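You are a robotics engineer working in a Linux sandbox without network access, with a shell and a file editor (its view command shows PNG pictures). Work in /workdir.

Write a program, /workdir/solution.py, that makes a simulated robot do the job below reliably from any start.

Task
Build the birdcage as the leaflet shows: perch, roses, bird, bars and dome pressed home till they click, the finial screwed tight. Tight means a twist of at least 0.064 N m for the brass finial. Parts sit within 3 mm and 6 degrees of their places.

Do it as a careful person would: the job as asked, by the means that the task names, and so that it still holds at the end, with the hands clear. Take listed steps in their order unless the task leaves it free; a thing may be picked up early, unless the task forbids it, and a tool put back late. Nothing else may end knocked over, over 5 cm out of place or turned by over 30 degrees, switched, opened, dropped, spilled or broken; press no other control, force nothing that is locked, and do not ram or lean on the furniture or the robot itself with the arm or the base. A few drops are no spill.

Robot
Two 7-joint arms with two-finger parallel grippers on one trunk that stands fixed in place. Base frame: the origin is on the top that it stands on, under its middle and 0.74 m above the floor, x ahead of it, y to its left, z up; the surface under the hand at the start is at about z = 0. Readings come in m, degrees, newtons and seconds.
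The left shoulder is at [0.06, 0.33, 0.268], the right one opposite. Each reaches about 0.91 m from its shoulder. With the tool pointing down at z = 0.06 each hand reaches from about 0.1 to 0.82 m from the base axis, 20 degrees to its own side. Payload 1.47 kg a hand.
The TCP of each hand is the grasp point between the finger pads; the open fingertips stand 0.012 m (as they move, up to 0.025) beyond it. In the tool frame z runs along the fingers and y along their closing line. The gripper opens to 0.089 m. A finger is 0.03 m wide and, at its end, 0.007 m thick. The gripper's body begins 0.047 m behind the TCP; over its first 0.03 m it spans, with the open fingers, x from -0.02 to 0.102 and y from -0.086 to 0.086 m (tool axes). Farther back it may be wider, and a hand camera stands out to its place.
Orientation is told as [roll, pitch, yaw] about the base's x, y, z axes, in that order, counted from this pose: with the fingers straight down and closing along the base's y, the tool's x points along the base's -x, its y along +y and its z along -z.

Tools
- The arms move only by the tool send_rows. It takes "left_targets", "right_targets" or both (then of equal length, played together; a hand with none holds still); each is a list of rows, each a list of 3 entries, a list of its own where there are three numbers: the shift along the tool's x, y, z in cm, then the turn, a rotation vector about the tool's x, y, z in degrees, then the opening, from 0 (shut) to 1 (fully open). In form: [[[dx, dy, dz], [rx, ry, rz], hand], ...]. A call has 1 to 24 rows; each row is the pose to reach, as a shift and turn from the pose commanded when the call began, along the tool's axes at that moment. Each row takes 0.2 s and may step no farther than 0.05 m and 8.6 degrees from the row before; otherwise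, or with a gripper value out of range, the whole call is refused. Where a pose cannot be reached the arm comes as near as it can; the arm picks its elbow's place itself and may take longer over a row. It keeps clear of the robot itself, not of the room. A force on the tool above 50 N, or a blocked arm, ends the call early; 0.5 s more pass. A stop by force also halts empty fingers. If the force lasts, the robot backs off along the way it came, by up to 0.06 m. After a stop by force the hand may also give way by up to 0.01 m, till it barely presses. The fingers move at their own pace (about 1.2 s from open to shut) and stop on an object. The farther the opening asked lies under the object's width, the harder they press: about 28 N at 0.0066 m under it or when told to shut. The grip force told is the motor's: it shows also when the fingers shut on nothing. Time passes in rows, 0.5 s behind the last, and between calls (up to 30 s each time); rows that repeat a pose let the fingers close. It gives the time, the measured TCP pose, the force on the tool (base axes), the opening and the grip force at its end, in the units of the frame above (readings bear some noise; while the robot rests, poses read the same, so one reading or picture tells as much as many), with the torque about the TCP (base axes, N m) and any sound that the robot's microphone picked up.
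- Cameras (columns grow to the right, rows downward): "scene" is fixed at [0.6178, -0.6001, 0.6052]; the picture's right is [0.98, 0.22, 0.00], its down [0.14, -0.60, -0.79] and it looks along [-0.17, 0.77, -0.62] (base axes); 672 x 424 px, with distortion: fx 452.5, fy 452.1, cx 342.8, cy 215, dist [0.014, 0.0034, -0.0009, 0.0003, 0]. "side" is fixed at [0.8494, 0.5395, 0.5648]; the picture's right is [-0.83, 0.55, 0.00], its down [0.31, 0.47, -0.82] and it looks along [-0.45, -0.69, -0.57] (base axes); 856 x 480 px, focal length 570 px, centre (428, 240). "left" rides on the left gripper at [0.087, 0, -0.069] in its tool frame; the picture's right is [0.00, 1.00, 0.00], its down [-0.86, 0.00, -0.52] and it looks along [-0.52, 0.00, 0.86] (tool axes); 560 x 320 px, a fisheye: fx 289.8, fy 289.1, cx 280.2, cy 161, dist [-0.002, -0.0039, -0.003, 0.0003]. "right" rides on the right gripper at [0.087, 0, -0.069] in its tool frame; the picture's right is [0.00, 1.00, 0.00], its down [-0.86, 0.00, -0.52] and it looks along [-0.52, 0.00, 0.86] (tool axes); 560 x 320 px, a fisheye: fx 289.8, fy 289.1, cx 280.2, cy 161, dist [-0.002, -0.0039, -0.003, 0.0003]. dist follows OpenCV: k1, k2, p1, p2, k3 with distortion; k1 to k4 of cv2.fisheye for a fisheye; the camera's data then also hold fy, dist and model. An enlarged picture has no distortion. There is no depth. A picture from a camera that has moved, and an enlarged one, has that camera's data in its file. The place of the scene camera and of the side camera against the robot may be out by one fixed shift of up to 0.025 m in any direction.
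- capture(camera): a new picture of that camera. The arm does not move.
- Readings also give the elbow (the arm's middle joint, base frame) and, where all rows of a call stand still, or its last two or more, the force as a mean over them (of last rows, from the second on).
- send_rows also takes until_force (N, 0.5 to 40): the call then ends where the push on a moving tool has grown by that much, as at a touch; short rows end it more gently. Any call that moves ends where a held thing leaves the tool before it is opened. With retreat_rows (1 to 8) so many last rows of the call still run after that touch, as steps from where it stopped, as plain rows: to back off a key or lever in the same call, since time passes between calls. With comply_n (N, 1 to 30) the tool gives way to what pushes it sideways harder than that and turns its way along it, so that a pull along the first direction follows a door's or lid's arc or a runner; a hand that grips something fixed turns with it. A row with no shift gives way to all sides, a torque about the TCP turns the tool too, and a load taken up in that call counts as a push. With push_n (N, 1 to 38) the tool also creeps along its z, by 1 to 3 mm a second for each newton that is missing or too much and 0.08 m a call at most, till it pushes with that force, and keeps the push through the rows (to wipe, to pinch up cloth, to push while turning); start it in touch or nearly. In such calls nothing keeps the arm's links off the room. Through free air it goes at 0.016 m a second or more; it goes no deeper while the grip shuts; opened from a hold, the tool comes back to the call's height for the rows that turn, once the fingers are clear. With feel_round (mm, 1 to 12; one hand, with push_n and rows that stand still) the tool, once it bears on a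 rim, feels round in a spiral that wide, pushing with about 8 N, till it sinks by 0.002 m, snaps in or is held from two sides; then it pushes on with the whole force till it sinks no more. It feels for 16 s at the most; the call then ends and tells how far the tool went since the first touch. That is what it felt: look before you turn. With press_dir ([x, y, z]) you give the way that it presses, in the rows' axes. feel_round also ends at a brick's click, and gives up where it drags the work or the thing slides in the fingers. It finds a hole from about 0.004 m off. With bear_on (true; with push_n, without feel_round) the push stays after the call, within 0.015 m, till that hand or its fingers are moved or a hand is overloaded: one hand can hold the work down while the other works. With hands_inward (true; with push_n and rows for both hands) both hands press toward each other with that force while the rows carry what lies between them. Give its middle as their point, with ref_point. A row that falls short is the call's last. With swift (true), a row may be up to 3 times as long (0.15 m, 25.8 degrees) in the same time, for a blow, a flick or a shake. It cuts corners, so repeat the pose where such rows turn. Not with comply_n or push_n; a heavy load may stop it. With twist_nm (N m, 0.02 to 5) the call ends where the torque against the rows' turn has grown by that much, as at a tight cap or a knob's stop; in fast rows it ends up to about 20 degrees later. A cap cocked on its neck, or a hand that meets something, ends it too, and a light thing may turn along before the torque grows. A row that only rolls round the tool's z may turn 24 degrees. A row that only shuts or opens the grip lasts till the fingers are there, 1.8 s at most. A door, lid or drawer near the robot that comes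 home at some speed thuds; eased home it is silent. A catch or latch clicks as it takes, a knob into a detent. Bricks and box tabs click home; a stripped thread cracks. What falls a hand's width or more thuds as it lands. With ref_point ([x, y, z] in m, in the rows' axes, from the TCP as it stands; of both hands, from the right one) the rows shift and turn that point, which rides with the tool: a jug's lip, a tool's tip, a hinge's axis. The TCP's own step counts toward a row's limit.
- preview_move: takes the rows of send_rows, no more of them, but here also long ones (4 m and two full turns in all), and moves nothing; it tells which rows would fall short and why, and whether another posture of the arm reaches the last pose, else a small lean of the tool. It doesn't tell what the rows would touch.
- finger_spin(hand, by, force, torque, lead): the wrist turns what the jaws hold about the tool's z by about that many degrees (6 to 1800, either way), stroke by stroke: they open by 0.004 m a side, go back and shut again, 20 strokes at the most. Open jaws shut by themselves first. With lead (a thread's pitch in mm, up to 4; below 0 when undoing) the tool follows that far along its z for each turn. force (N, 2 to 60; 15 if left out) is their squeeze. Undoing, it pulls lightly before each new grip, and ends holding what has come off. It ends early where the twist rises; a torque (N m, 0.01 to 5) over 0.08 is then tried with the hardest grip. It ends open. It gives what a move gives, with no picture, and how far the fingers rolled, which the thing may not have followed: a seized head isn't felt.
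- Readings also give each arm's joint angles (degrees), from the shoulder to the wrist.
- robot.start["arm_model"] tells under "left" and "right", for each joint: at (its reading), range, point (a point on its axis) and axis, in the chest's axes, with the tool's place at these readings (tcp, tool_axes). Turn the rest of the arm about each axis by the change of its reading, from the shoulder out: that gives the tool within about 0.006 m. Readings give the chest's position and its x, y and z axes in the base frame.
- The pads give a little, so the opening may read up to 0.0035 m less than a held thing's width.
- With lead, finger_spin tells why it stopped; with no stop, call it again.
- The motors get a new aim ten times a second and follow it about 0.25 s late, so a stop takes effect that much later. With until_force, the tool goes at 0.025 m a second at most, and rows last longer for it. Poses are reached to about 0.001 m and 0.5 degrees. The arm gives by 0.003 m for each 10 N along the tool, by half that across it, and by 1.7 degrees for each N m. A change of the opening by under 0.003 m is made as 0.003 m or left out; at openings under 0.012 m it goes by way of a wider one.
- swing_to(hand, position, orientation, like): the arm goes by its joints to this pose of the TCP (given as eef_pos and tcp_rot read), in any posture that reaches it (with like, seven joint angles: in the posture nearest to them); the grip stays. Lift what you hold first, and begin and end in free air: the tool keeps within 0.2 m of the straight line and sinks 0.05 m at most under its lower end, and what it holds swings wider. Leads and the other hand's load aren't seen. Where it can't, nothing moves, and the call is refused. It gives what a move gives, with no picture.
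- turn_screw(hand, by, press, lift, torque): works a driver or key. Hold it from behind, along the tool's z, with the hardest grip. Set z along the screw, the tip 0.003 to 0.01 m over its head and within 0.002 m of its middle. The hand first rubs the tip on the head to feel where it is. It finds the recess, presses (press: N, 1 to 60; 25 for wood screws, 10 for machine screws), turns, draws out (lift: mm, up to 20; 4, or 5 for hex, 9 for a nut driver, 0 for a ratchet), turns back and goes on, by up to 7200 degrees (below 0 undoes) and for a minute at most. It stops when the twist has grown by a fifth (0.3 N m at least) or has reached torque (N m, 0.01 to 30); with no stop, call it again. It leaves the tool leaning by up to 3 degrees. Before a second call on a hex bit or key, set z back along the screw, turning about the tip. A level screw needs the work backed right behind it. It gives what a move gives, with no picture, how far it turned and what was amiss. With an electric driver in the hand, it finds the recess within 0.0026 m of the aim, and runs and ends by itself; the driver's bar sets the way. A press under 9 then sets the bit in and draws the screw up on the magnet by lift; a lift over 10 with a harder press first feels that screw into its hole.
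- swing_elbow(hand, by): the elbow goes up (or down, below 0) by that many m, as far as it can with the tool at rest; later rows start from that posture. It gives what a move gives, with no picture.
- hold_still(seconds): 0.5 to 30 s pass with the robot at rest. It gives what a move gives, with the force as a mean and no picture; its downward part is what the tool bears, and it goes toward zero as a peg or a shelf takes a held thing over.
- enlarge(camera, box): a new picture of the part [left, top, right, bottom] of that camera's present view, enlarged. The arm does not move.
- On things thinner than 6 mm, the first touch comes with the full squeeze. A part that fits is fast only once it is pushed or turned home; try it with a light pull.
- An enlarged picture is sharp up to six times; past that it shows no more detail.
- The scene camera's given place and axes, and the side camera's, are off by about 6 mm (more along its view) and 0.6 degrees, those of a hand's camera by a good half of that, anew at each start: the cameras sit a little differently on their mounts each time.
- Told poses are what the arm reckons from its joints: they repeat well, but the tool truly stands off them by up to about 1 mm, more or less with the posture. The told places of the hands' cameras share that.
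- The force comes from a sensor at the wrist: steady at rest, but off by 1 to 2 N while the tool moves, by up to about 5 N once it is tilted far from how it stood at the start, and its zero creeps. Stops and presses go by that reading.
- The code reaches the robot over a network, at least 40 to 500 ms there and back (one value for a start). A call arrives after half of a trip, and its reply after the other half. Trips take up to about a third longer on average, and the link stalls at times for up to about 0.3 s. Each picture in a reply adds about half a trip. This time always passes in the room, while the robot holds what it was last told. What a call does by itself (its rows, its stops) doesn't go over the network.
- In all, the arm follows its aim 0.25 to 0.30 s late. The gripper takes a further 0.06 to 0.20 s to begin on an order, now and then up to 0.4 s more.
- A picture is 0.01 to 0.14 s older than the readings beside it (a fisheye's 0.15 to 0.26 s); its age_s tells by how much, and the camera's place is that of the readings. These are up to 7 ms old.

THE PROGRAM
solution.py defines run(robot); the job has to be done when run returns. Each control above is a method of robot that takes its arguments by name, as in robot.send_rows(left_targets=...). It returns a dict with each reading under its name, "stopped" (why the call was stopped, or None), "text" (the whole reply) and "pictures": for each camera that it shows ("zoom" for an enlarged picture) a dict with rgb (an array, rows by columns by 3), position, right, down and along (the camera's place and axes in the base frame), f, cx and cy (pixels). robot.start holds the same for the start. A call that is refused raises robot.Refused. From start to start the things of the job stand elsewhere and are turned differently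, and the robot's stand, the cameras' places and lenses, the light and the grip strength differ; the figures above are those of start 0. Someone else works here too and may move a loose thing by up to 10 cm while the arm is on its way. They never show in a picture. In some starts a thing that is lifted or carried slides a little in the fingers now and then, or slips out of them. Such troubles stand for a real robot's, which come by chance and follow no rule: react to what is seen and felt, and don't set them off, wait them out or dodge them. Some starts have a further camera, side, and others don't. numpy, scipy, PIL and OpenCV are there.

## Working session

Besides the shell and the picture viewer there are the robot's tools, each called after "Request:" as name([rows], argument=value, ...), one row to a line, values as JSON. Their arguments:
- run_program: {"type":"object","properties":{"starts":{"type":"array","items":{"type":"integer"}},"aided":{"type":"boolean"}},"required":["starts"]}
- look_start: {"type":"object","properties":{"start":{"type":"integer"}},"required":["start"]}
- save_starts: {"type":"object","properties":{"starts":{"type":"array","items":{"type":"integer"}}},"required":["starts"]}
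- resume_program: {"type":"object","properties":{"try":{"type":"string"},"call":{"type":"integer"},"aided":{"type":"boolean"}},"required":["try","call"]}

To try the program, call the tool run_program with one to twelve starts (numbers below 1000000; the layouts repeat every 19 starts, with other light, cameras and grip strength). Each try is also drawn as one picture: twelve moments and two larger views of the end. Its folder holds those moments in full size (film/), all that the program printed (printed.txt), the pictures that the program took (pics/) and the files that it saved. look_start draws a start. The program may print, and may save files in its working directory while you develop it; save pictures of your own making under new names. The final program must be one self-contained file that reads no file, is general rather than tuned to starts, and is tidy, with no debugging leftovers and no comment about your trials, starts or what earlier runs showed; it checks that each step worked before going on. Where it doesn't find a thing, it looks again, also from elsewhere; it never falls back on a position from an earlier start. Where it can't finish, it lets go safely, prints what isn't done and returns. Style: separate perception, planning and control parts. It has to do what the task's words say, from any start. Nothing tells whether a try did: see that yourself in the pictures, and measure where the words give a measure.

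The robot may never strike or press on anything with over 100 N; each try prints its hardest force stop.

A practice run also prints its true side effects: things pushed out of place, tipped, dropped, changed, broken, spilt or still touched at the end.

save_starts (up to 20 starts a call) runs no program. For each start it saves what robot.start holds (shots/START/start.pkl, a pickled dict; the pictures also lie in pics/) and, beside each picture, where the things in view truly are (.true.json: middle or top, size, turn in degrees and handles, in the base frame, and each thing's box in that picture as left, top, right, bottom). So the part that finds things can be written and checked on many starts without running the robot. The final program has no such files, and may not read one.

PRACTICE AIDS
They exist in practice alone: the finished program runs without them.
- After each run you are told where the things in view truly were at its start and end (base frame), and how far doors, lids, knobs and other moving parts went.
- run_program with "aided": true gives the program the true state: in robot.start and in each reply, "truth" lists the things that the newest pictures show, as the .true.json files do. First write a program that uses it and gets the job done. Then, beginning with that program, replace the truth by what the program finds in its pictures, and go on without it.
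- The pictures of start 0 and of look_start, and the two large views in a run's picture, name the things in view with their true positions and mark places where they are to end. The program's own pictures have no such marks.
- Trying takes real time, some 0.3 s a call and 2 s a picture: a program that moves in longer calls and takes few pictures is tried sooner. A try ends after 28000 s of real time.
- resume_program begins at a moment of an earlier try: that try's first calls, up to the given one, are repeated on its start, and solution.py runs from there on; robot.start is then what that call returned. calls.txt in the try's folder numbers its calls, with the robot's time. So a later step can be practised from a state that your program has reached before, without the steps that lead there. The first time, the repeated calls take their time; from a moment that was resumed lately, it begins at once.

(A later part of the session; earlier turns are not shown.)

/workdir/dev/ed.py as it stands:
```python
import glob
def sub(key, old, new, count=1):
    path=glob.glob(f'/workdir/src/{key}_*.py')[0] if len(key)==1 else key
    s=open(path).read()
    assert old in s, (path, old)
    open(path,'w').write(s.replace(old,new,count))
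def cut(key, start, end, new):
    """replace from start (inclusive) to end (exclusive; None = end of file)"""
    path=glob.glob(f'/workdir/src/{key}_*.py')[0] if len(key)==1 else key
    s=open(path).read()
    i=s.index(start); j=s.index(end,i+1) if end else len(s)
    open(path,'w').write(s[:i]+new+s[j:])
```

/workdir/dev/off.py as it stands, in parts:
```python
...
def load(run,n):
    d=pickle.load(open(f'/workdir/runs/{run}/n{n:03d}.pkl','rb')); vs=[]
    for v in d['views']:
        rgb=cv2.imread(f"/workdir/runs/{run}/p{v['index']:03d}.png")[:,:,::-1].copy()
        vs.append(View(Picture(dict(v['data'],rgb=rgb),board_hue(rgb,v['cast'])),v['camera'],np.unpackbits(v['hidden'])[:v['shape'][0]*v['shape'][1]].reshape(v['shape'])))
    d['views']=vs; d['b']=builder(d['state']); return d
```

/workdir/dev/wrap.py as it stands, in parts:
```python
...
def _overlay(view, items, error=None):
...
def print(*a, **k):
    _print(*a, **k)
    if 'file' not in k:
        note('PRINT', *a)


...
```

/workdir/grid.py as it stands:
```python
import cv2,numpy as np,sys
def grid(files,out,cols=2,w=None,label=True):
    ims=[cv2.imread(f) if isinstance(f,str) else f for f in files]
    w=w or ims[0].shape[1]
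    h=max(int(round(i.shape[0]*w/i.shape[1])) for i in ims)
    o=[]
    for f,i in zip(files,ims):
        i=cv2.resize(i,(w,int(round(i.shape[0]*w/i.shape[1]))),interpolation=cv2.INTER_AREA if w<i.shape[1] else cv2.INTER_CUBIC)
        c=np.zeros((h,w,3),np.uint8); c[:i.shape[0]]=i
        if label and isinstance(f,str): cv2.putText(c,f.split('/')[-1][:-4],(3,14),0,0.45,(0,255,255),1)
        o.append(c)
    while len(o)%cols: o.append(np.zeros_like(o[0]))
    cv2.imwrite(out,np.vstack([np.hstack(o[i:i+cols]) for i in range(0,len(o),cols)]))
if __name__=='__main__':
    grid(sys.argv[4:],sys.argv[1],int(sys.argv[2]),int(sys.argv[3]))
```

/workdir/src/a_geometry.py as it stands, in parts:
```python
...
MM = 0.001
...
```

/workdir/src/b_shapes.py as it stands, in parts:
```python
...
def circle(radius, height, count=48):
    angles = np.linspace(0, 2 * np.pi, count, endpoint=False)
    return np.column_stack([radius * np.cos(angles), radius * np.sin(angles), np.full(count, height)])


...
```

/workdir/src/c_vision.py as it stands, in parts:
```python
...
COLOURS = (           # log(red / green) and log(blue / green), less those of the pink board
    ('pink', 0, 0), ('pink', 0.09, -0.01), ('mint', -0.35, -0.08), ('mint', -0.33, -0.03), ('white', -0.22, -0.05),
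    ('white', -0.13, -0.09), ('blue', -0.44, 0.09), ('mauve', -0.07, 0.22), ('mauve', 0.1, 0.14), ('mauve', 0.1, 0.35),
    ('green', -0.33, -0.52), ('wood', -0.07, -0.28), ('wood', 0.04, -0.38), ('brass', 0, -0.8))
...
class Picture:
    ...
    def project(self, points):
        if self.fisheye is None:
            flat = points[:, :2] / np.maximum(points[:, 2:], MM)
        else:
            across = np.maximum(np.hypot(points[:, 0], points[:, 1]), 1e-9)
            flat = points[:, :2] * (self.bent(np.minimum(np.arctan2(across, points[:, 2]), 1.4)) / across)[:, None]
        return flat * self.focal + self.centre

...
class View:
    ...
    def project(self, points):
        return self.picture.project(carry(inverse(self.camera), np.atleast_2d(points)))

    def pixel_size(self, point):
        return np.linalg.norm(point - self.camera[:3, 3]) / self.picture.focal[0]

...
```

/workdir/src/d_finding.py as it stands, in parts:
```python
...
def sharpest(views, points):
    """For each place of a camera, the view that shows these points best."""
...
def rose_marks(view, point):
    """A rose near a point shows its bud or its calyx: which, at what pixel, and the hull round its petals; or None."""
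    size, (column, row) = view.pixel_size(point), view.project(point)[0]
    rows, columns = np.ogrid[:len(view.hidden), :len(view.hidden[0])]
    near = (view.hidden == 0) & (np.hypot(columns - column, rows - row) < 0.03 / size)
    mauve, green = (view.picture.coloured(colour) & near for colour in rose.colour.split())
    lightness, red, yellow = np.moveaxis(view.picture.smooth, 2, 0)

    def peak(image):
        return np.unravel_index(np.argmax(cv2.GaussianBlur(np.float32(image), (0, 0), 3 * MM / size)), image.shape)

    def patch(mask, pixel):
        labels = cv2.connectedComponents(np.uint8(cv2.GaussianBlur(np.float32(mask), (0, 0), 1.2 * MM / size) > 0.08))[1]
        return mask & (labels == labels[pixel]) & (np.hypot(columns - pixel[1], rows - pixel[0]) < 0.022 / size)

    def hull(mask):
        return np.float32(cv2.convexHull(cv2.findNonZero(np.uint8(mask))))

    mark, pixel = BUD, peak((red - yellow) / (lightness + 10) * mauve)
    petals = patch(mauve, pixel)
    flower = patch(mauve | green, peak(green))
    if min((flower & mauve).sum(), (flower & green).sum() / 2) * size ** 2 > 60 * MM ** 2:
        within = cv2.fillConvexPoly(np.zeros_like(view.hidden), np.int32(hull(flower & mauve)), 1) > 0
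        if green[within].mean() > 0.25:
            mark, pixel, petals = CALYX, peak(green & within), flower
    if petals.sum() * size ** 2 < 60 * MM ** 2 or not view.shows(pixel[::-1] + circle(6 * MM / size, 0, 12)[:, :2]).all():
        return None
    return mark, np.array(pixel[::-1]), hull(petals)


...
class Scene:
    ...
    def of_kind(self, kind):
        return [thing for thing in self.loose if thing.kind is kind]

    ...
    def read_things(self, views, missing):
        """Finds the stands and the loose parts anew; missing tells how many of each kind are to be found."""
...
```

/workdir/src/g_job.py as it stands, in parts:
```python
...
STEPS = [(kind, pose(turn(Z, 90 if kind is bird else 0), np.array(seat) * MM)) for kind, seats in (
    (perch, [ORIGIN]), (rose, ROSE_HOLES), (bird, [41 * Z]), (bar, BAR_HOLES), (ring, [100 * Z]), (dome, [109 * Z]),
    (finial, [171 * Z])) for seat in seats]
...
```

```bash
cd /workdir; ls runs | tail -20; cat dev/off.py; cat L; W=170 ./L 029_start55 | grep -v ' press \| route ' | head -120
```

```text
027_start32
027_start33
027_start34
027_start36
028_start38
028_start39
028_start41
028_start44
028_start46
028_start47
028_start49
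028_start51
029_start52
029_start53
029_start54
029_start55
029_start56
029_start58
029_start63
029_start68
"""offline: rebuild a Builder from a state or note dump"""
exec(open("/workdir/dev/lib.py").read())
STOP_AT=99; RESUME=None; _p=print
exec(open('/workdir/dev/wrap.py').read()); print=_p
class Fake:
    Refused=Exception
    def __init__(s,start): s.start=start
def builder(st):
    if isinstance(st,str): st=pickle.load(open(st if st[0]=='/' else '/workdir/runs/'+st,'rb'))
    st=st.get('state',st); b=Builder(Fake(st['start'])); from_state(b,st); return b
def load(run,n):
    d=pickle.load(open(f'/workdir/runs/{run}/n{n:03d}.pkl','rb')); vs=[]
    for v in d['views']:
        rgb=cv2.imread(f"/workdir/runs/{run}/p{v['index']:03d}.png")[:,:,::-1].copy()
        vs.append(View(Picture(dict(v['data'],rgb=rgb),board_hue(rgb,v['cast'])),v['camera'],np.unpackbits(v['hidden'])[:v['shape'][0]*v['shape'][1]].reshape(v['shape'])))
    d['views']=vs; d['b']=builder(d['state']); return d
#!/bin/bash
# L run [from-call] [to-call] : log without routes and survey lists
awk -v a=${2:-0} -v b=${3:-99999} '$1+0>=a && $1+0<=b && $0 !~ /^        / && $4!="route" && $0 !~ /changed by as much/' /workdir/runs/$1/log.txt | tr -s ' ' | cut -c1-${W:-170}
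 0 0.0 0 step 0
 43 48.1 4 calibrate right 0.9905946 [ 0.3796 -0.0001 0.028 ] [ 2.65 5.1 2.6 -0.06 0.28 -0.21] [001]
 55 69.3 5 calibrate left 0.9899696 [ 0.3804 -0.0003 0.028 ] [ 1.18 1.7 -3.71 -0.28 0.08 0.15] [002]
 55 69.3 20 survey [003]
 55 69.3 20 step 0 surveyed
 59 95.8 24 inspect perch True 0.6975 [0.5119 0.0007 0.0208] [-0.6867 -0.7246 -0.0588] [004]
 59 95.8 28 pick left 79 False [0.5204 0.0084 0.0456] [ 0.3554 0.4209 -0.8346] 0.023
 63 110.0 28 inspect perch True 0.6975 [0.5135 0.001 0.0194] [-0.6881 -0.7231 -0.0601] [005]
 67 117.6 28 grasp 0 0.0172 28.1 [ 0.4 -0.3 0.1]
 75 130.8 29 handover 0.6823561 [-0.15 0. -0.63 1.02 0.83 -0.54] [006]
 79 138.1 29 grasp 0 0.0132 28 [-0.8 0.2 0. ]
 88 160.9 29 DROP perch [0.4698 0.0711 0.1087] [-0.0043 0.4216 -0.9068]
 89 162.2 29 PRINT The perch was dropped on purpose.
 89 162.2 29 step 0
 122 196.6 39 survey [007]
 122 196.6 39 step 0 surveyed
 127 215.1 40 inspect perch True 0.7372 [0.4608 0.0784 0.021 ] [-0.0227 0.9929 -0.1171] [008]
 127 215.1 40 pick left 5 False [0.4622 0.0607 0.0422] [-0.0476 -0.1181 -0.9919] 0.03
 131 221.2 40 inspect perch True 0.7372 [0.4614 0.0777 0.0199] [-0.0465 0.9967 -0.067 ] [009]
 135 228.7 40 grasp 0 0.0176 28 [ 0.7 -0.6 0.4]
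 144 244.1 41 handover 0.7748574 [-0.4015 0.0313 0.3346 0.4585 -0.4997 0.1508] [010]
 148 251.4 42 grasp 0 0.0132 27.9 [ 0.5 -0.3 0. ]
 162 277.9 43 gauge perch 0.7068827 [-0.11 0.27 -1.19 -0.46 0.2 0.5 ] [-0.0285 -0.0447 0.0068 0.0002 -0.0001 -0. ] [011]
 169 289.5 43 sight 0.9869278 [-0.567 0.1155 -0.2587 -0.0573 0.0505 0.5375] [012]
 169 289.5 43 ready
 171 294.4 43 peck [0. 0. 0.] 6.64 [0. 0.3 0.3] [0.05 0.41 3.36]
 183 308.4 43 send_rows None ['heard: snap'] 
 184 310.1 43 pressed True [-0.4472 -0.1546 0.4604]
 186 313.1 43 step 1
 191 321.0 44 inspect rose True 0.8034 [0.5247 0.0551 0.027 ] [0. 0. 1.] [013]
 194 325.4 44 inspect rose True 0.8034 [0.5249 0.055 0.0266] [0. 0. 1.] [014]
 194 325.4 44 pick left 1 True [0.5249 0.055 0.0509] [ 0. 0. -1.] 0.0437
 198 331.8 45 inspect rose True 0.8034 [0.5249 0.0548 0.0266] [0. 0. 1.] [015]
 202 339.1 45 grasp 0.0297 0.0296 1.1 [ 0.3 -0.1 0.5]
 203 340.4 45 grasp 0.025 0.0292 13 [0.3 0. 0.3]
 206 349.2 45 DROP rose [0.52 0.0023 0.1563] [-0.0029 -0.423 -0.9061]
 207 350.6 45 send_rows None ['heard: thud'] 
 207 350.6 45 PRINT The rose was dropped on purpose.
 207 350.6 45 step 1
 239 379.1 52 survey [016]
 239 379.1 52 step 1 surveyed
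 244 393.3 53 inspect rose True 0.7772 [0.5475 0.136 0.027 ] [0. 0. 1.] [017]
 247 397.8 53 inspect rose True 0.7772 [0.5495 0.137 0.0219] [0. 0. 1.] [018]
 247 397.8 53 pick left 1 True [0.5495 0.137 0.0461] [ 0. 0. -1.] 0.0437
 251 404.1 53 inspect rose True 0.7772 [0.5494 0.1372 0.0216] [0. 0. 1.] [019]
 255 411.3 53 grasp 0.0297 0.0296 0 [0.3 0.1 0.4]
 256 412.7 53 grasp 0.025 0.0284 11.9 [0.3 0. 0.6]
 268 436.0 54 gauge rose 0.9696734 [ 0.4 0.84 -0.15 -1.05 0.16 -0.01] [-0.0041 -0. 0.0278 0. -0. 0. ] [020]
 276 448.8 55 sight 0.9840926 [ 0.79 -1.15 -0.17 0.09 0.13 -0.44] [021]
 276 448.8 55 ready
 278 453.6 55 peck [0. 0. 0.] 6.18 [ 0. -0.1 -0.1] [ 0.12 -0.19 2.82]
 283 459.5 55 send_rows None ['heard: snap'] 
 284 460.6 55 pressed True [0.004 0.5193 0.1197]
 286 463.6 55 step 2
 286 463.6 55 PRINT No rose is to be seen.
 287 466.1 55 step 2
 319 495.1 64 survey [022]
 319 495.1 64 step 2 surveyed
 319 495.1 64 PRINT No rose is to be seen.
 319 495.1 64 step 2
 351 531.4 72 survey [023]
 351 531.4 72 step 2 surveyed
 351 531.4 72 PRINT No rose is to be seen.
 351 531.4 72 step 2
 383 565.9 80 survey [024]
 383 565.9 80 step 2 surveyed
 383 565.9 80 PRINT No rose is to be seen.
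 383 565.9 80 step 2
 415 600.1 88 survey [025]
 415 600.1 88 step 2 surveyed
 415 600.1 88 PRINT No rose is to be seen.
 415 600.1 88 step 2
 447 636.8 97 survey [026]
 447 636.8 97 step 2 surveyed
 447 636.8 97 PRINT No rose is to be seen.
 447 636.8 97 step 2
 479 672.7 104 survey [027]
 479 672.7 104 step 2 surveyed
 479 672.7 104 PRINT No rose is to be seen.
 479 672.7 104 step 2
 511 706.4 113 survey [028]
 511 706.4 113 step 2 surveyed
 511 706.4 113 PRINT No rose is to be seen.
 511 706.4 113 step 2
 543 743.5 121 survey [029]
 543 743.5 121 step 2 surveyed
 543 743.5 121 PRINT No rose is to be seen.
 544 753.6 121 PRINT Not fitted: rose, bird, bar, bar, bar, bar, bar, bar, bar, bar, ring, dome, finial.
 544 753.6 121 PRINT built 2 time 754 cpu 121
```

```bash
cd /workdir; cat build.py; ls dev; cat dev/t24.py dev/t26.py dev/t29.py
```

```text
"""build.py final | dev [stop=N] [resume=path] [exp=file]"""
import sys,glob,ast,base64
src=''.join(open(f).read() for f in sorted(glob.glob('/workdir/src/*.py')))
opt=dict(a.split('=') for a in sys.argv[2:])
if sys.argv[1]=='final':
    drop=set()
    for n in ast.walk(ast.parse(src)):
        if isinstance(n,ast.Expr) and isinstance(n.value,ast.Call) and getattr(n.value.func,'id','')=='note': drop|=set(range(n.lineno,n.end_lineno+1))
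    src=''.join(l for i,l in enumerate(src.splitlines(True),1) if i not in drop)
else:
    res=base64.b64encode(open(opt['resume'],'rb').read()).decode() if 'resume' in opt else None
    src+=f"\n\nSTOP_AT={opt.get('stop',99)}\nRESUME={res!r}\n"+open('/workdir/dev/wrap.py').read()
    if 'exp' in opt: src+='\n'+open(opt['exp']).read()
compile(src,'solution.py','exec')
open('/workdir/solution.py','w').write(src)
print(len(src.splitlines()),'lines')
collect.py
collect2.py
e1.py
e2.py
e3.py
ed.py
eyes.pkl
lib.py
off.py
refine.py
t1.py
t10.py
t11.py
t12.py
t13.py
t14.py
t15.py
t16.py
t17.py
t18.py
t19.py
t2.py
t20.py
t21.py
t22.py
t23.py
t24.py
t25.py
t26.py
t27.py
t28.py
t29.py
t3.py
t30.py
t31.py
t32.py
t4.py
t5.py
t6.py
t7.py
t8.py
t9.py
wrap.py
"""survey regression: t24.py RUN... compares with shots truth"""
exec(open("/workdir/dev/off.py").read())
import json,re
NAMES={'ring':ring,'perch':perch,'bluebird':bird,'rose':rose,'bar':bar,'dome':dome,'finial':finial}
def truth(start):
    out={}
    for f in glob.glob(f'/workdir/shots/{start%19}/pics/*.true.json')+glob.glob(f'/workdir/shots/{start%19}/*.true.json'):
        j=json.load(open(f))
        for t in (j if isinstance(j,list) else j.get('things',[])):
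            k=NAMES.get(t['name'].split()[-1])
            if k: out[(k.name,tuple(t['centre']))]=(k,np.array(t['centre']))
    return list(out.values())
def first_survey(run): return int(re.search(r'survey \[(\d+)\]',open(f'/workdir/runs/{run}/log.txt').read()).group(1))
if __name__=='__main__':
  for run in sys.argv[1:]:
    run=os.path.basename(run.rstrip('/'))
    d=load(run,first_survey(run)); s=d['b'].scene; views=d['views']; t0=time.time()
    vars(s).pop('table_edge',None); s.table=TABLE
    views=[replace(v,hidden=cv2.dilate(v.hidden,np.ones((1,1) if int(run[:3])>26 else (25,25) if v.picture.fisheye is not None else (71,71)))) for v in views]
    s.read_fixtures(views); s.read_things(views,{k:k.count for k,_ in STEPS})
    tr=truth(int(run.split('start')[1])); out=[]; used=set(); worst={}
    for k,c in tr:
        m=min(s.of_kind(k),key=lambda t:np.linalg.norm(t.middle-c),default=None)
        e=np.linalg.norm(m.middle-c) if m else 9
        if e>0.008: out.append(f'MISS {k.name} {c} {e:.3f}')
        else: used.add(m); worst[k.name]=min(worst.get(k.name,1),round(float(m.score),2))
    out+=[f'FALSE {t.kind.name} {t.middle.round(3)} {t.score:.2f}' for t in s.loose if t not in used and t.kind is not stand]
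    print(run,f'{time.time()-t0:.0f}s',len(tr),'stands',len(s.of_kind(stand)),' '.join(f'{k}:{v}' for k,v in sorted(worst.items())),out)
exec(open("/workdir/dev/off.py").read())
import resource,re
def rss(): return resource.getrusage(resource.RUSAGE_SELF).ru_maxrss//1024
run=sys.argv[1]; print('import',rss())
n=int(re.search(r'survey \[(\d+)\]',open(f'/workdir/runs/{run}/log.txt').read()).group(1))
d=load(run,n); s=d['b'].scene; views=d['views']; print('load',rss(),len(views),[v.hidden.shape for v in views[:3]])
t0=time.time(); s.read_fixtures(views); print('fix',rss(),time.time()-t0)
f=Scene.find
def find(self,kind,*a,**k):
    r=f(self,kind,*a,**k); print(kind.name,rss(),round(time.time()-t0,1), sum(m.nbytes for v in views for m in v.picture._edges.values())>>20); return r
Scene.find=find
s.read_things(views,{k:k.count for k,_ in STEPS})
exec(open("/workdir/dev/off.py").read())
ims=[]
for a in sys.argv[1:]:
    run,n=a.split(':'); d=load(run,int(n)); s=d['b'].scene; mid=carry(d['place'],ROSE.middle)
    f=fit_rose(s.rests_at(rose,mid[:2]),d['views']); print(a,f.score,f.middle,f.place[:3,2],[ (m and m[0][2]) for v in d['views'] for m in [rose_marks(v,mid)]])
    for v in d['views']:
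        im=_overlay(v,[(ROSE,f.place)]); m=rose_marks(v,mid)
        if m: cv2.polylines(im,[np.int32(m[2])],True,(0,255,255)); cv2.circle(im,tuple(map(int,m[1])),4,(0,0,255),-1)
        ims.append(cv2.resize(im,(280,280),interpolation=cv2.INTER_AREA))
ims+=[ims[0]*0]*(-len(ims)%5)
cv2.imwrite('/workdir/v/a.png',np.vstack([np.hstack(ims[i:i+5]) for i in range(0,len(ims),5)]))
```

```bash
cd /workdir; cat dev/wrap.py dev/lib.py; ls runs/029_start55 | head -80; grep -A30 'survey \[022\]' runs/029_start55/log.txt | cut -c1-120
```

```text
# ---------------------------------------------------------------- development wrapper
import base64, pickle, time, traceback, os
np.set_printoptions(precision=4, suppress=True, linewidth=200)
KINDS = {k.name: k for k in (plinth, ring, dome, bird, rose, finial, perch, bar, stand)}
_D = dict(calls=0, t=0.0, log=None, n=0, rec=[], truth={}, pics=0)


class _Stop(Exception):
    pass


def _thing(t): return t and (t.kind.name, t.place, t.score)
def _unthing(t): return t and Thing(KINDS[t[0]], t[1], t[2])


def to_state(b):
    s = b.scene
    sc = {k: v for k, v in vars(s).items() if k not in ('loose', 'plinth', 'built')}
    hands = []
    for h in b.hands:
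        d = {k: v for k, v in vars(h).items() if k not in ('link', 'arm', 'lens', 'load', 'held_by')}
        lens = h.lens and {k: getattr(h.lens, k) for k in ('size', 'focal', 'centre', 'fisheye')}
        hands.append((d, lens, _thing(h.load), h.load and vars(h.held_by)))
    return dict(scene=sc, loose=[_thing(t) for t in s.loose], plinth=_thing(s.plinth), built=[_thing(t) for t in s.built],
                hands=hands, start={k: v for k, v in _D['start'].items() if k not in ('pictures', 'truth')},
                readings={k: v for k, v in b.link.readings.items() if k not in ('pictures', 'truth')}, call=_D['calls'])


def from_state(b, st):
    s = b.scene
    vars(s).update(st['scene'])
    s.loose, s.plinth, s.built = [_unthing(t) for t in st['loose']], _unthing(st['plinth']), [_unthing(t) for t in st['built']]
    for h, (d, lens, load, held) in zip(b.hands, st['hands']):
        vars(h).update(d)
        if lens:
            h.lens = Picture.__new__(Picture); vars(h.lens).update(lens)
        h.load, h.held_by = _unthing(load), held and Grasp(**held)
    b.link.readings = st['readings']


def _overlay(view, items, error=None):
    v = view if error is None else replace(view, camera=view.camera @ error)
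    im = (255 * (v.picture.rgb[:, :, ::-1] / 255.) ** 0.7).astype(np.uint8).copy()
    im[v.hidden > 0] = im[v.hidden > 0] // 2 + np.uint8([60, 0, 0])
    for sh, pl in items:
        if v.picture.contains(v.project(carry(pl, sh.cloud))).any():
            for u in joined(outline(sh, pl, v))[1][::2]:
                cv2.circle(im, tuple(np.round(u * 16).astype(int)), 8, (0, 255, 0), -1, cv2.LINE_AA, 4)
    return im


def _packed(v):
    p = v.picture
    return dict(index=p.index, camera=v.camera, hidden=np.packbits(v.hidden > 0), shape=v.hidden.shape, cast=p.cast, data=p.data)


_picture_init = Picture.__init__


def _picture(self, data, cast):
    _picture_init(self, data, cast)
    self.rgb, self.index, self.cast = data['rgb'], data.get('index'), cast
    self.data = {k: v for k, v in data.items() if k != 'rgb'}


Picture.__init__ = _picture


def note(*a, views=None, shape=None, place=None, error=None, scene=None, builder=None, **extra):
    if _D['log'] is None:
        return
    tag = ''
    if views is not None:
        _D['n'] += 1
        tag = f" [{_D['n']:03d}]"
        items = [(t.kind.shape, t.place) for t in scene.things()] if scene else [(shape, place)]
        ims = [_overlay(v, items, error) for v in (views[::3] if scene else views[-4:])]
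        top = max(im.shape[0] for im in ims)
        ims = [cv2.copyMakeBorder(im, 0, top - im.shape[0], 0, 0, cv2.BORDER_CONSTANT) for im in ims]
        cv2.imwrite(f"n{_D['n']:03d}_{a[0]}.jpg", np.vstack([np.hstack(ims[:3]), np.hstack(ims[3:])]) if len(ims) == 6 else np.hstack(ims))
        pickle.dump(dict(views=[_packed(v) for v in views], place=place, error=error, text=a, truth=dict(_D['truth']),
                         state=to_state(_D['builder'])), open(f"n{_D['n']:03d}.pkl", 'wb'))
    text = ' '.join(f'{x:.4g}' if isinstance(x, float) else str(np.round(x, 2) if isinstance(x, np.ndarray) and np.abs(x).max() > 1.01 else x) for x in a)
    print(f"{_D['calls']:4d} {_D['t']:6.1f} {time.process_time():5.0f} {text}{tag}", file=_D['log'], flush=True)
    if scene:
        for t in scene.things():
            print('       ', t.kind.name, f'{t.score:.2f}', (t.middle / MM).round(1), t.place[:3, 2].round(2), file=_D['log'], flush=True)
    if builder:
        pickle.dump(to_state(builder), open(f"state_{_D['calls']:04d}.pkl", 'wb'))
        if len(builder.scene.built) >= STOP_AT and builder.scene.known:
            raise _Stop


class _Robot:
    def __init__(self, robot, start):
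        self._robot, self.start, self.Refused = robot, start, robot.Refused

    def __getattr__(self, name):
        def call(**k):
            _D['calls'] += 1
            r = getattr(self._robot, name)(**k)
            _D['t'] = r.get('time_s', _D['t'])
            for p in r.get('pictures', {}).values():
                _D['pics'] += 1
                p['index'] = _D['pics']
                cv2.imwrite(f"p{_D['pics']:03d}.png", p['rgb'][:, :, ::-1])
            if r.get('truth'):
                _D['truth'] = {i: t for i, t in enumerate(r['truth'])}
            heard = [l for l in r['text'].splitlines() if l.startswith('heard')]
            if heard or r.get('stopped') or name == 'finger_spin':
                note('   ', name, r.get('stopped'), heard, r['text'] if name == 'finger_spin' else '')
            return r
        return call


_print = print


def print(*a, **k):
    _print(*a, **k)
    if 'file' not in k:
        note('PRINT', *a)


def run(robot):
    _D['log'] = open('log.txt', 'w')
    state = RESUME and pickle.loads(base64.b64decode(RESUME))
    _D['start'] = state['start'] if state else robot.start
    _D['calls'] = state['call'] if state else 0
    b = _D['builder'] = Builder(_Robot(robot, _D['start']))
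    if state:
        from_state(b, state)
    try:
        if 'experiment' in globals():
            experiment(b)
        else:
            b.build()
    except _Stop:
        pass
    except Exception:
        print(traceback.format_exc()[-1500:])
    print('built', len(b.scene.built), 'time', round(_D['t']), 'cpu', round(time.process_time()))
import pickle,glob,sys,time
sys.path.insert(0,'/workdir')
from grid import grid
import os
def note(*a,**k): pass
for _f in sorted(glob.glob('/workdir/src/*.py')):
    if os.path.basename(_f)[0]<=os.environ.get('UPTO','z'): exec(compile(open(_f).read(),_f,'exec'))
np.set_printoptions(precision=4,suppress=True,linewidth=170)
CAM0=pose(np.array([[0,1,0],[-0.856,0,-0.517],[-0.517,0,0.856]]).T,[0.087,0,-0.068]); CAM0[:3,:3]=Rotation.from_matrix(CAM0[:3,:3]).as_matrix()
def tool_of(st,h): return pose(Rotation.from_euler('xyz',st[h+'_tcp_rot'],degrees=True).as_matrix()@FINGERS_DOWN,st[h+'_eef_pos'])
class Rec:
    def __init__(s,run):
        s.run=run; s.d={t[0]:t for t in pickle.load(open(f'/workdir/runs/{run}/rec.pkl','rb'))}; s.eye={'left':CAM0,'right':CAM0}
    def load(s):
        e=pickle.load(open('/workdir/dev/eyes.pkl','rb'))[s.run]; s.eye,s.plinth=e; return s
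    def bgr(s,tag): return cv2.imread(f'/workdir/runs/{s.run}/{tag}.png')
    def tool(s,tag,h=None): return tool_of(s.d[tag][2],h or s.d[tag][4])
    def truth(s,name,tag=None):
        out={}
        for t in ([s.d[tag]] if tag else s.d.values()):
            for x in t[3]:
                if name in x['name']: out[tuple(x['centre'])]=x
        return list(out.values())
    def view(s,tag):
        _,p,st,tr,h=s.d[tag]; p=dict(p); p['rgb']=s.bgr(tag)[:,:,::-1].copy(); pic=Picture(p,board_hue(s.bgr(f'sv_{h}1' if f'sv_{h}1' in s.d else f'cal_{h}1')[:,:,::-1])); pic.bgr=s.bgr(tag)
        v=View(pic,tool_of(st,h)@s.eye[h],np.zeros(pic.bgr.shape[:2],np.uint8))
        return v.behind(gripper_solids(st[h+'_grip_width'])[:8],tool_of(st,h))
    def calibrate(s,verbose=False):
        for h in('left','right'):
            vs=[s.view(f'cal_{h}{i}') for i in range(3)]
            f=fit(PLINTH,pose(position=[0.38,0,0.028]),vs,spread((5,5,0.05),(0.2,0.2,3)),reach=0.012,camera_leeway=spread(4,0.5))
            s.eye[h]=CAM0@f.camera_error; s.plinth=f.place
            if verbose: print(s.run,h,round(f.score,2),f.place[:3,3],np.degrees(turn_vector(f.place[:3,:3])).round(2),(f.camera_error[:3,3]*1000).round(2),np.degrees(turn_vector(f.camera_error[:3,:3])).round(2))
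        return s
def bright(im,g=0.7): return (255*(im/255.)**g).astype(np.uint8)
def overlay(view,items,im=None,col=(0,255,0),k=1):
    im=bright(view.picture.bgr) if im is None else im
    im=im.copy(); im[view.hidden>0]=im[view.hidden>0]//2+np.uint8([60,0,0])
    if k!=1: im=cv2.resize(im,None,fx=k,fy=k,interpolation=cv2.INTER_CUBIC)
    for sh,pl in items:
        for u in joined(outline(sh,pl,view))[1]: cv2.circle(im,tuple(np.round(((u+0.5)*k-0.5)*16).astype(int)),12,col,-1,cv2.LINE_AA,4)
    return im
def ortho(view,O,U,V,ur,vr,s=20,step=2):
    """mm ranges; s px per mm"""
    us=np.arange(ur[0],ur[1],1/s); vs=np.arange(vr[1],vr[0],-1/s); uu,vv=np.meshgrid(us,vs)
    q=view.project(O+uu.reshape(-1,1)*MM*U+vv.reshape(-1,1)*MM*V).reshape(*uu.shape,2)
    im=bright(sampled(view.picture.bgr,q),0.6); ov=im.copy()
    for u in np.arange(np.ceil(ur[0]/step)*step,ur[1],step):
        x=int((u-ur[0])*s); cv2.line(ov,(x,0),(x,9999),(255,255,0) if round(u)%10 else (0,0,255),1)
    for v in np.arange(np.ceil(vr[0]/step)*step,vr[1],step):
        y=int((vr[1]-v)*s); cv2.line(ov,(0,y),(9999,y),(255,255,0) if round(v)%10 else (0,0,255),1)
    im=cv2.addWeighted(im,0.8,ov,0.2,0)
    for u in np.arange(np.ceil(ur[0]/10)*10,ur[1],10): cv2.putText(im,f'{u:.0f}',(int((u-ur[0])*s),12),0,0.4,(0,255,255),1)
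    for v in np.arange(np.ceil(vr[0]/10)*10,vr[1],10): cv2.putText(im,f'{v:.0f}',(0,int((vr[1]-v)*s)),0,0.4,(0,255,255),1)
    return im
def lying(shape,c,hd,tilt,roll=0):
    R=turn(Z,hd)@turn(Y,tilt)@turn(Z,roll); return pose(R,np.array(c)-R@shape.middle)
def flat(v,P,ur,vr,s,U=None):
    O=P[:3,3]; z=P[:3,2]; U=unit(np.cross(z,v.camera[:3,3]-O)) if U is None else U; return ortho(v,O,U,z,ur,vr,s)
calls.txt
film
film.png
log.txt
n001.pkl
n001_calibrate.jpg
n002.pkl
n002_calibrate.jpg
n003.pkl
n003_survey.jpg
n004.pkl
n004_inspect.jpg
n005.pkl
n005_inspect.jpg
n006.pkl
n006_handover.jpg
n007.pkl
n007_survey.jpg
n008.pkl
n008_inspect.jpg
n009.pkl
n009_inspect.jpg
n010.pkl
n010_handover.jpg
n011.pkl
n011_gauge.jpg
n012.pkl
n012_sight.jpg
n013.pkl
n013_inspect.jpg
n014.pkl
n014_inspect.jpg
n015.pkl
n015_inspect.jpg
n016.pkl
n016_survey.jpg
n017.pkl
n017_inspect.jpg
n018.pkl
n018_inspect.jpg
n019.pkl
n019_inspect.jpg
n020.pkl
n020_gauge.jpg
n021.pkl
n021_sight.jpg
n022.pkl
n022_survey.jpg
n023.pkl
n023_survey.jpg
n024.pkl
n024_survey.jpg
n025.pkl
n025_survey.jpg
n026.pkl
n026_survey.jpg
n027.pkl
n027_survey.jpg
n028.pkl
n028_survey.jpg
n029.pkl
n029_survey.jpg
p001.png
p002.png
p003.png
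p004.png
p005.png
p006.png
p007.png
p008.png
p009.png
p010.png
p011.png
p012.png
p013.png
p014.png
p015.png
p016.png
p017.png
p018.png
 319  495.1    64 survey [022]
        plinth 0.91 [379.1  -0.1  19.5] [-0.  0.  1.]
        perch 0.00 [379.1  -0.1  43.5] [-0.  0.  1.]
        rose 0.00 [399.  -21.2  30. ] [-0.  0.  1.]
        ring 0.63 [ 474.9 -204.9   24.7] [-0.02 -0.    1.  ]
        dome 0.52 [453.4 152.   50.3] [-0.   -0.01  1.  ]
        bird 0.65 [537.2 -45.2  23.6] [-0.06  0.93 -0.36]
        finial 0.44 [295.3 275.5  24.5] [ 0. -0.  1.]
        bar 0.74 [ 344.7 -260.4   74.6] [0. 0. 1.]
        bar 0.73 [345.3 260.2  75.6] [ 0. -0.  1.]
        bar 0.70 [ 344.9 -125.6   75.1] [-0.  0.  1.]
        bar 0.69 [ 344.6 -170.1   74.4] [-0. -0.  1.]
        bar 0.68 [345.4 125.2  75.4] [-0. -0.  1.]
        bar 0.67 [345.3 170.1  75.7] [0. 0. 1.]
        bar 0.66 [ 344.6 -215.2   74.9] [ 0. -0.  1.]
        bar 0.63 [345.4 215.1  75.5] [0. 0. 1.]
        stand 0.50 [524.3 -86.2  18. ] [-0. -0.  1.]
        stand 0.44 [ 345.1 -170.2   18. ] [-0.  0.  1.]
        stand 0.43 [345.5 260.1  18. ] [-0. -0.  1.]
        stand 0.43 [524.4 -15.2  18. ] [-0.  0.  1.]
        stand 0.42 [ 345.4 -125.5   18.1] [-0. -0.  1.]
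        stand 0.41 [345.7 170.1  18. ] [-0.  0.  1.]
        stand 0.41 [345.5 125.1  18. ] [-0.  0.  1.]
        stand 0.40 [525.3 117.7  18. ] [-0. -0.  1.]
        stand 0.39 [524.8  54.6  18. ] [-0.  0.  1.]
        stand 0.38 [ 345.1 -260.    18.1] [-0.  0.  1.]
        stand 0.38 [345.8 215.2  18. ] [-0.  0.  1.]
        stand 0.38 [ 345.5 -215.2   18. ] [-0.  0.  1.]
 319  495.1    64 step 2 surveyed
 319  495.1    64 PRINT No rose is to be seen.
 319  495.1    64 step 2
```

```bash
cd /workdir; cat > dev/t33.py <<'E'
"""t33.py RUN:n:x,y,z[:size] .. : crops of all survey views round a point with colour classes -> v/a.png"""
exec(open("/workdir/dev/off.py").read())
rows=[]
PAL=dict(pink=(200,170,255),mint=(180,255,150),white=(255,255,255),blue=(255,120,0),mauve=(160,0,160),green=(0,160,0),wood=(60,130,190),brass=(0,220,255))
for a in sys.argv[1:]:
    run,n,p,*sz=a.split(':'); d=load(run,int(n)); p=np.array(eval(p)); sz=float(sz[0]) if sz else 0.04
    vs=sharpest(d['views'],np.array([p,p+0.01,p-0.01])); vs.sort(key=lambda v:v.pixel_size(p)); ims=[]
    for v in vs[:3]:
        c=v.project(p)[0]; h=sz/v.pixel_size(p); 
        M=np.array([[110/h,0,110-c[0]*110/h],[0,110/h,110-c[1]*110/h]])
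        im=_overlay(v,[]); cl=np.array([PAL[c[0]] for c in COLOURS],np.uint8)[v.picture._colours]
        m=rose_marks(v,p)
        if m: cv2.polylines(im,[np.int32(m[2])],True,(0,255,255)); cv2.circle(im,tuple(map(int,m[1])),2,(0,0,255),-1)
        print(a,round(v.pixel_size(p)/MM,2),m and m[0])
        ims+=[cv2.warpAffine(im,M,(220,220)),cv2.warpAffine(cl,M,(220,220),flags=cv2.INTER_NEAREST)]
    ims+=[ims[0]*0]*(6-len(ims)); rows.append(np.hstack(ims))
cv2.imwrite('/workdir/v/a.png',np.vstack(rows))
E
for r in 63 68 58; do grep -n 'survey \[' runs/029_start$r/log.txt | tail -2; done
```

```text
396: 460  605.7   170 survey [028]
435: 492  636.9   177 survey [029]
550: 623  936.4   171 survey [035]
589: 655  972.5   177 survey [036]
491: 560  939.6   264 survey [036]
529: 592  977.7   272 survey [037]
```

```bash
cd /workdir; python3 dev/t33.py 029_start55:22:0.518,0.031,0.021 029_start63:28:0.441,0.075,0.021 029_start68:35:0.451,0.083,0.021 029_start58:36:0.504,-0.014,0.021 029_start58:36:0.52,0.288,0.021
```

```text
029_start55:22:0.518,0.031,0.021 0.49 [0.     0.     0.0085]
029_start55:22:0.518,0.031,0.021 0.51 [0.     0.     0.0085]
029_start55:22:0.518,0.031,0.021 1.4 [0.     0.     0.0085]
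029_start63:28:0.441,0.075,0.021 0.48 [0.     0.     0.0085]
029_start63:28:0.441,0.075,0.021 0.49 [0.     0.     0.0085]
029_start63:28:0.441,0.075,0.021 0.49 [0.     0.     0.0085]
029_start68:35:0.451,0.083,0.021 0.48 [0.     0.     0.0085]
029_start68:35:0.451,0.083,0.021 0.49 [0.     0.     0.0085]
029_start68:35:0.451,0.083,0.021 0.5 [0.     0.     0.0085]
029_start58:36:0.504,-0.014,0.021 0.49 [-0.    -0.    -0.001]
029_start58:36:0.504,-0.014,0.021 0.5 [0.     0.     0.0085]
029_start58:36:0.504,-0.014,0.021 1.42 [0.     0.     0.0085]
029_start58:36:0.52,0.288,0.021 0.5 [0.     0.     0.0085]
029_start58:36:0.52,0.288,0.021 0.51 [0.     0.     0.0085]
```

View /workdir/v/a.png

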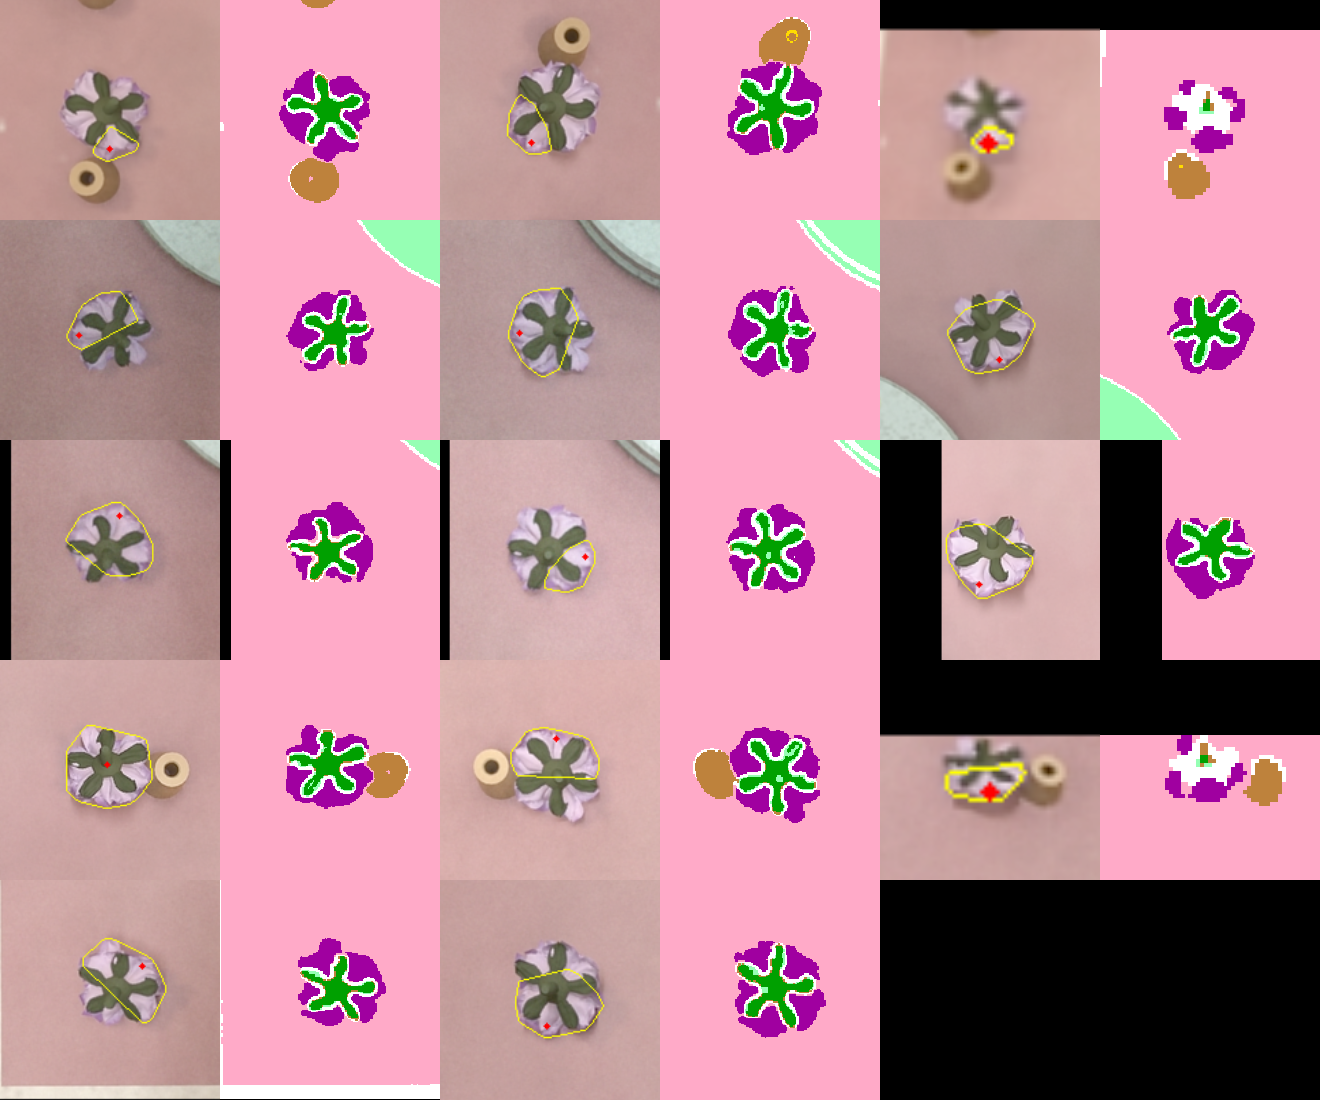

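```bash
cd /workdir; PYTHONPATH=dev python3 - <<'E'
from ed import *
sub('d',"if green[within].mean() > 0.25:","if (green & within).sum() > 0.25 * (mauve & within).sum():")
E
python3 dev/t33.py 029_start55:22:0.518,0.031,0.021 029_start63:28:0.441,0.075,0.021 029_start68:35:0.451,0.083,0.021 029_start58:36:0.504,-0.014,0.021 029_start58:36:0.52,0.288,0.021
cat > dev/t34.py <<'E'
"""t34.py RUN:n .. : replay a survey's read_things and list the loose parts"""
exec(open("/workdir/dev/off.py").read())
for a in sys.argv[1:]:
    run,n,*kinds=a.split(':'); d=load(run,int(n)); b=d['b']; s=b.scene
    placed=[t.kind for t in s.built+[h.load for h in b.hands if h.load]]
    s.read_things(d['views'],{k:k.count-placed.count(k) for k,_ in STEPS})
    print(a,'stands',len(s.of_kind(stand)))
    for t in s.loose:
        if t.kind.name in kinds or not kinds and t.kind is not stand: print('   ',t.kind.name,f'{t.score:.2f}',(t.middle/MM).round(1),t.place[:3,2].round(2))
E
python3 dev/t34.py 029_start55:22:rose 029_start63:28:rose 029_start68:35:rose 029_start58:36:rose
```

```text
029_start55:22:0.518,0.031,0.021 0.49 [-0.    -0.    -0.001]
029_start55:22:0.518,0.031,0.021 0.51 [-0.    -0.    -0.001]
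029_start55:22:0.518,0.031,0.021 1.4 [0.     0.     0.0085]
029_start63:28:0.441,0.075,0.021 0.48 [-0.    -0.    -0.001]
029_start63:28:0.441,0.075,0.021 0.49 [-0.    -0.    -0.001]
029_start63:28:0.441,0.075,0.021 0.49 [-0.    -0.    -0.001]
029_start68:35:0.451,0.083,0.021 0.48 [-0.    -0.    -0.001]
029_start68:35:0.451,0.083,0.021 0.49 [-0.    -0.    -0.001]
029_start68:35:0.451,0.083,0.021 0.5 [-0.    -0.    -0.001]
029_start58:36:0.504,-0.014,0.021 0.49 [-0.    -0.    -0.001]
029_start58:36:0.504,-0.014,0.021 0.5 [-0.    -0.    -0.001]
029_start58:36:0.504,-0.014,0.021 1.42 [0.     0.     0.0085]
029_start58:36:0.52,0.288,0.021 0.5 [-0.    -0.    -0.001]
029_start58:36:0.52,0.288,0.021 0.51 [-0.    -0.    -0.001]
029_start55:22:rose stands 12
029_start63:28:rose stands 12
    rose 0.73 [439.9  75.6  21.5] [ 0.  0. -1.]
029_start68:35:rose stands 12
    rose 0.60 [451.4  82.8  21.3] [ 0.  0. -1.]
029_start58:36:rose stands 12
```

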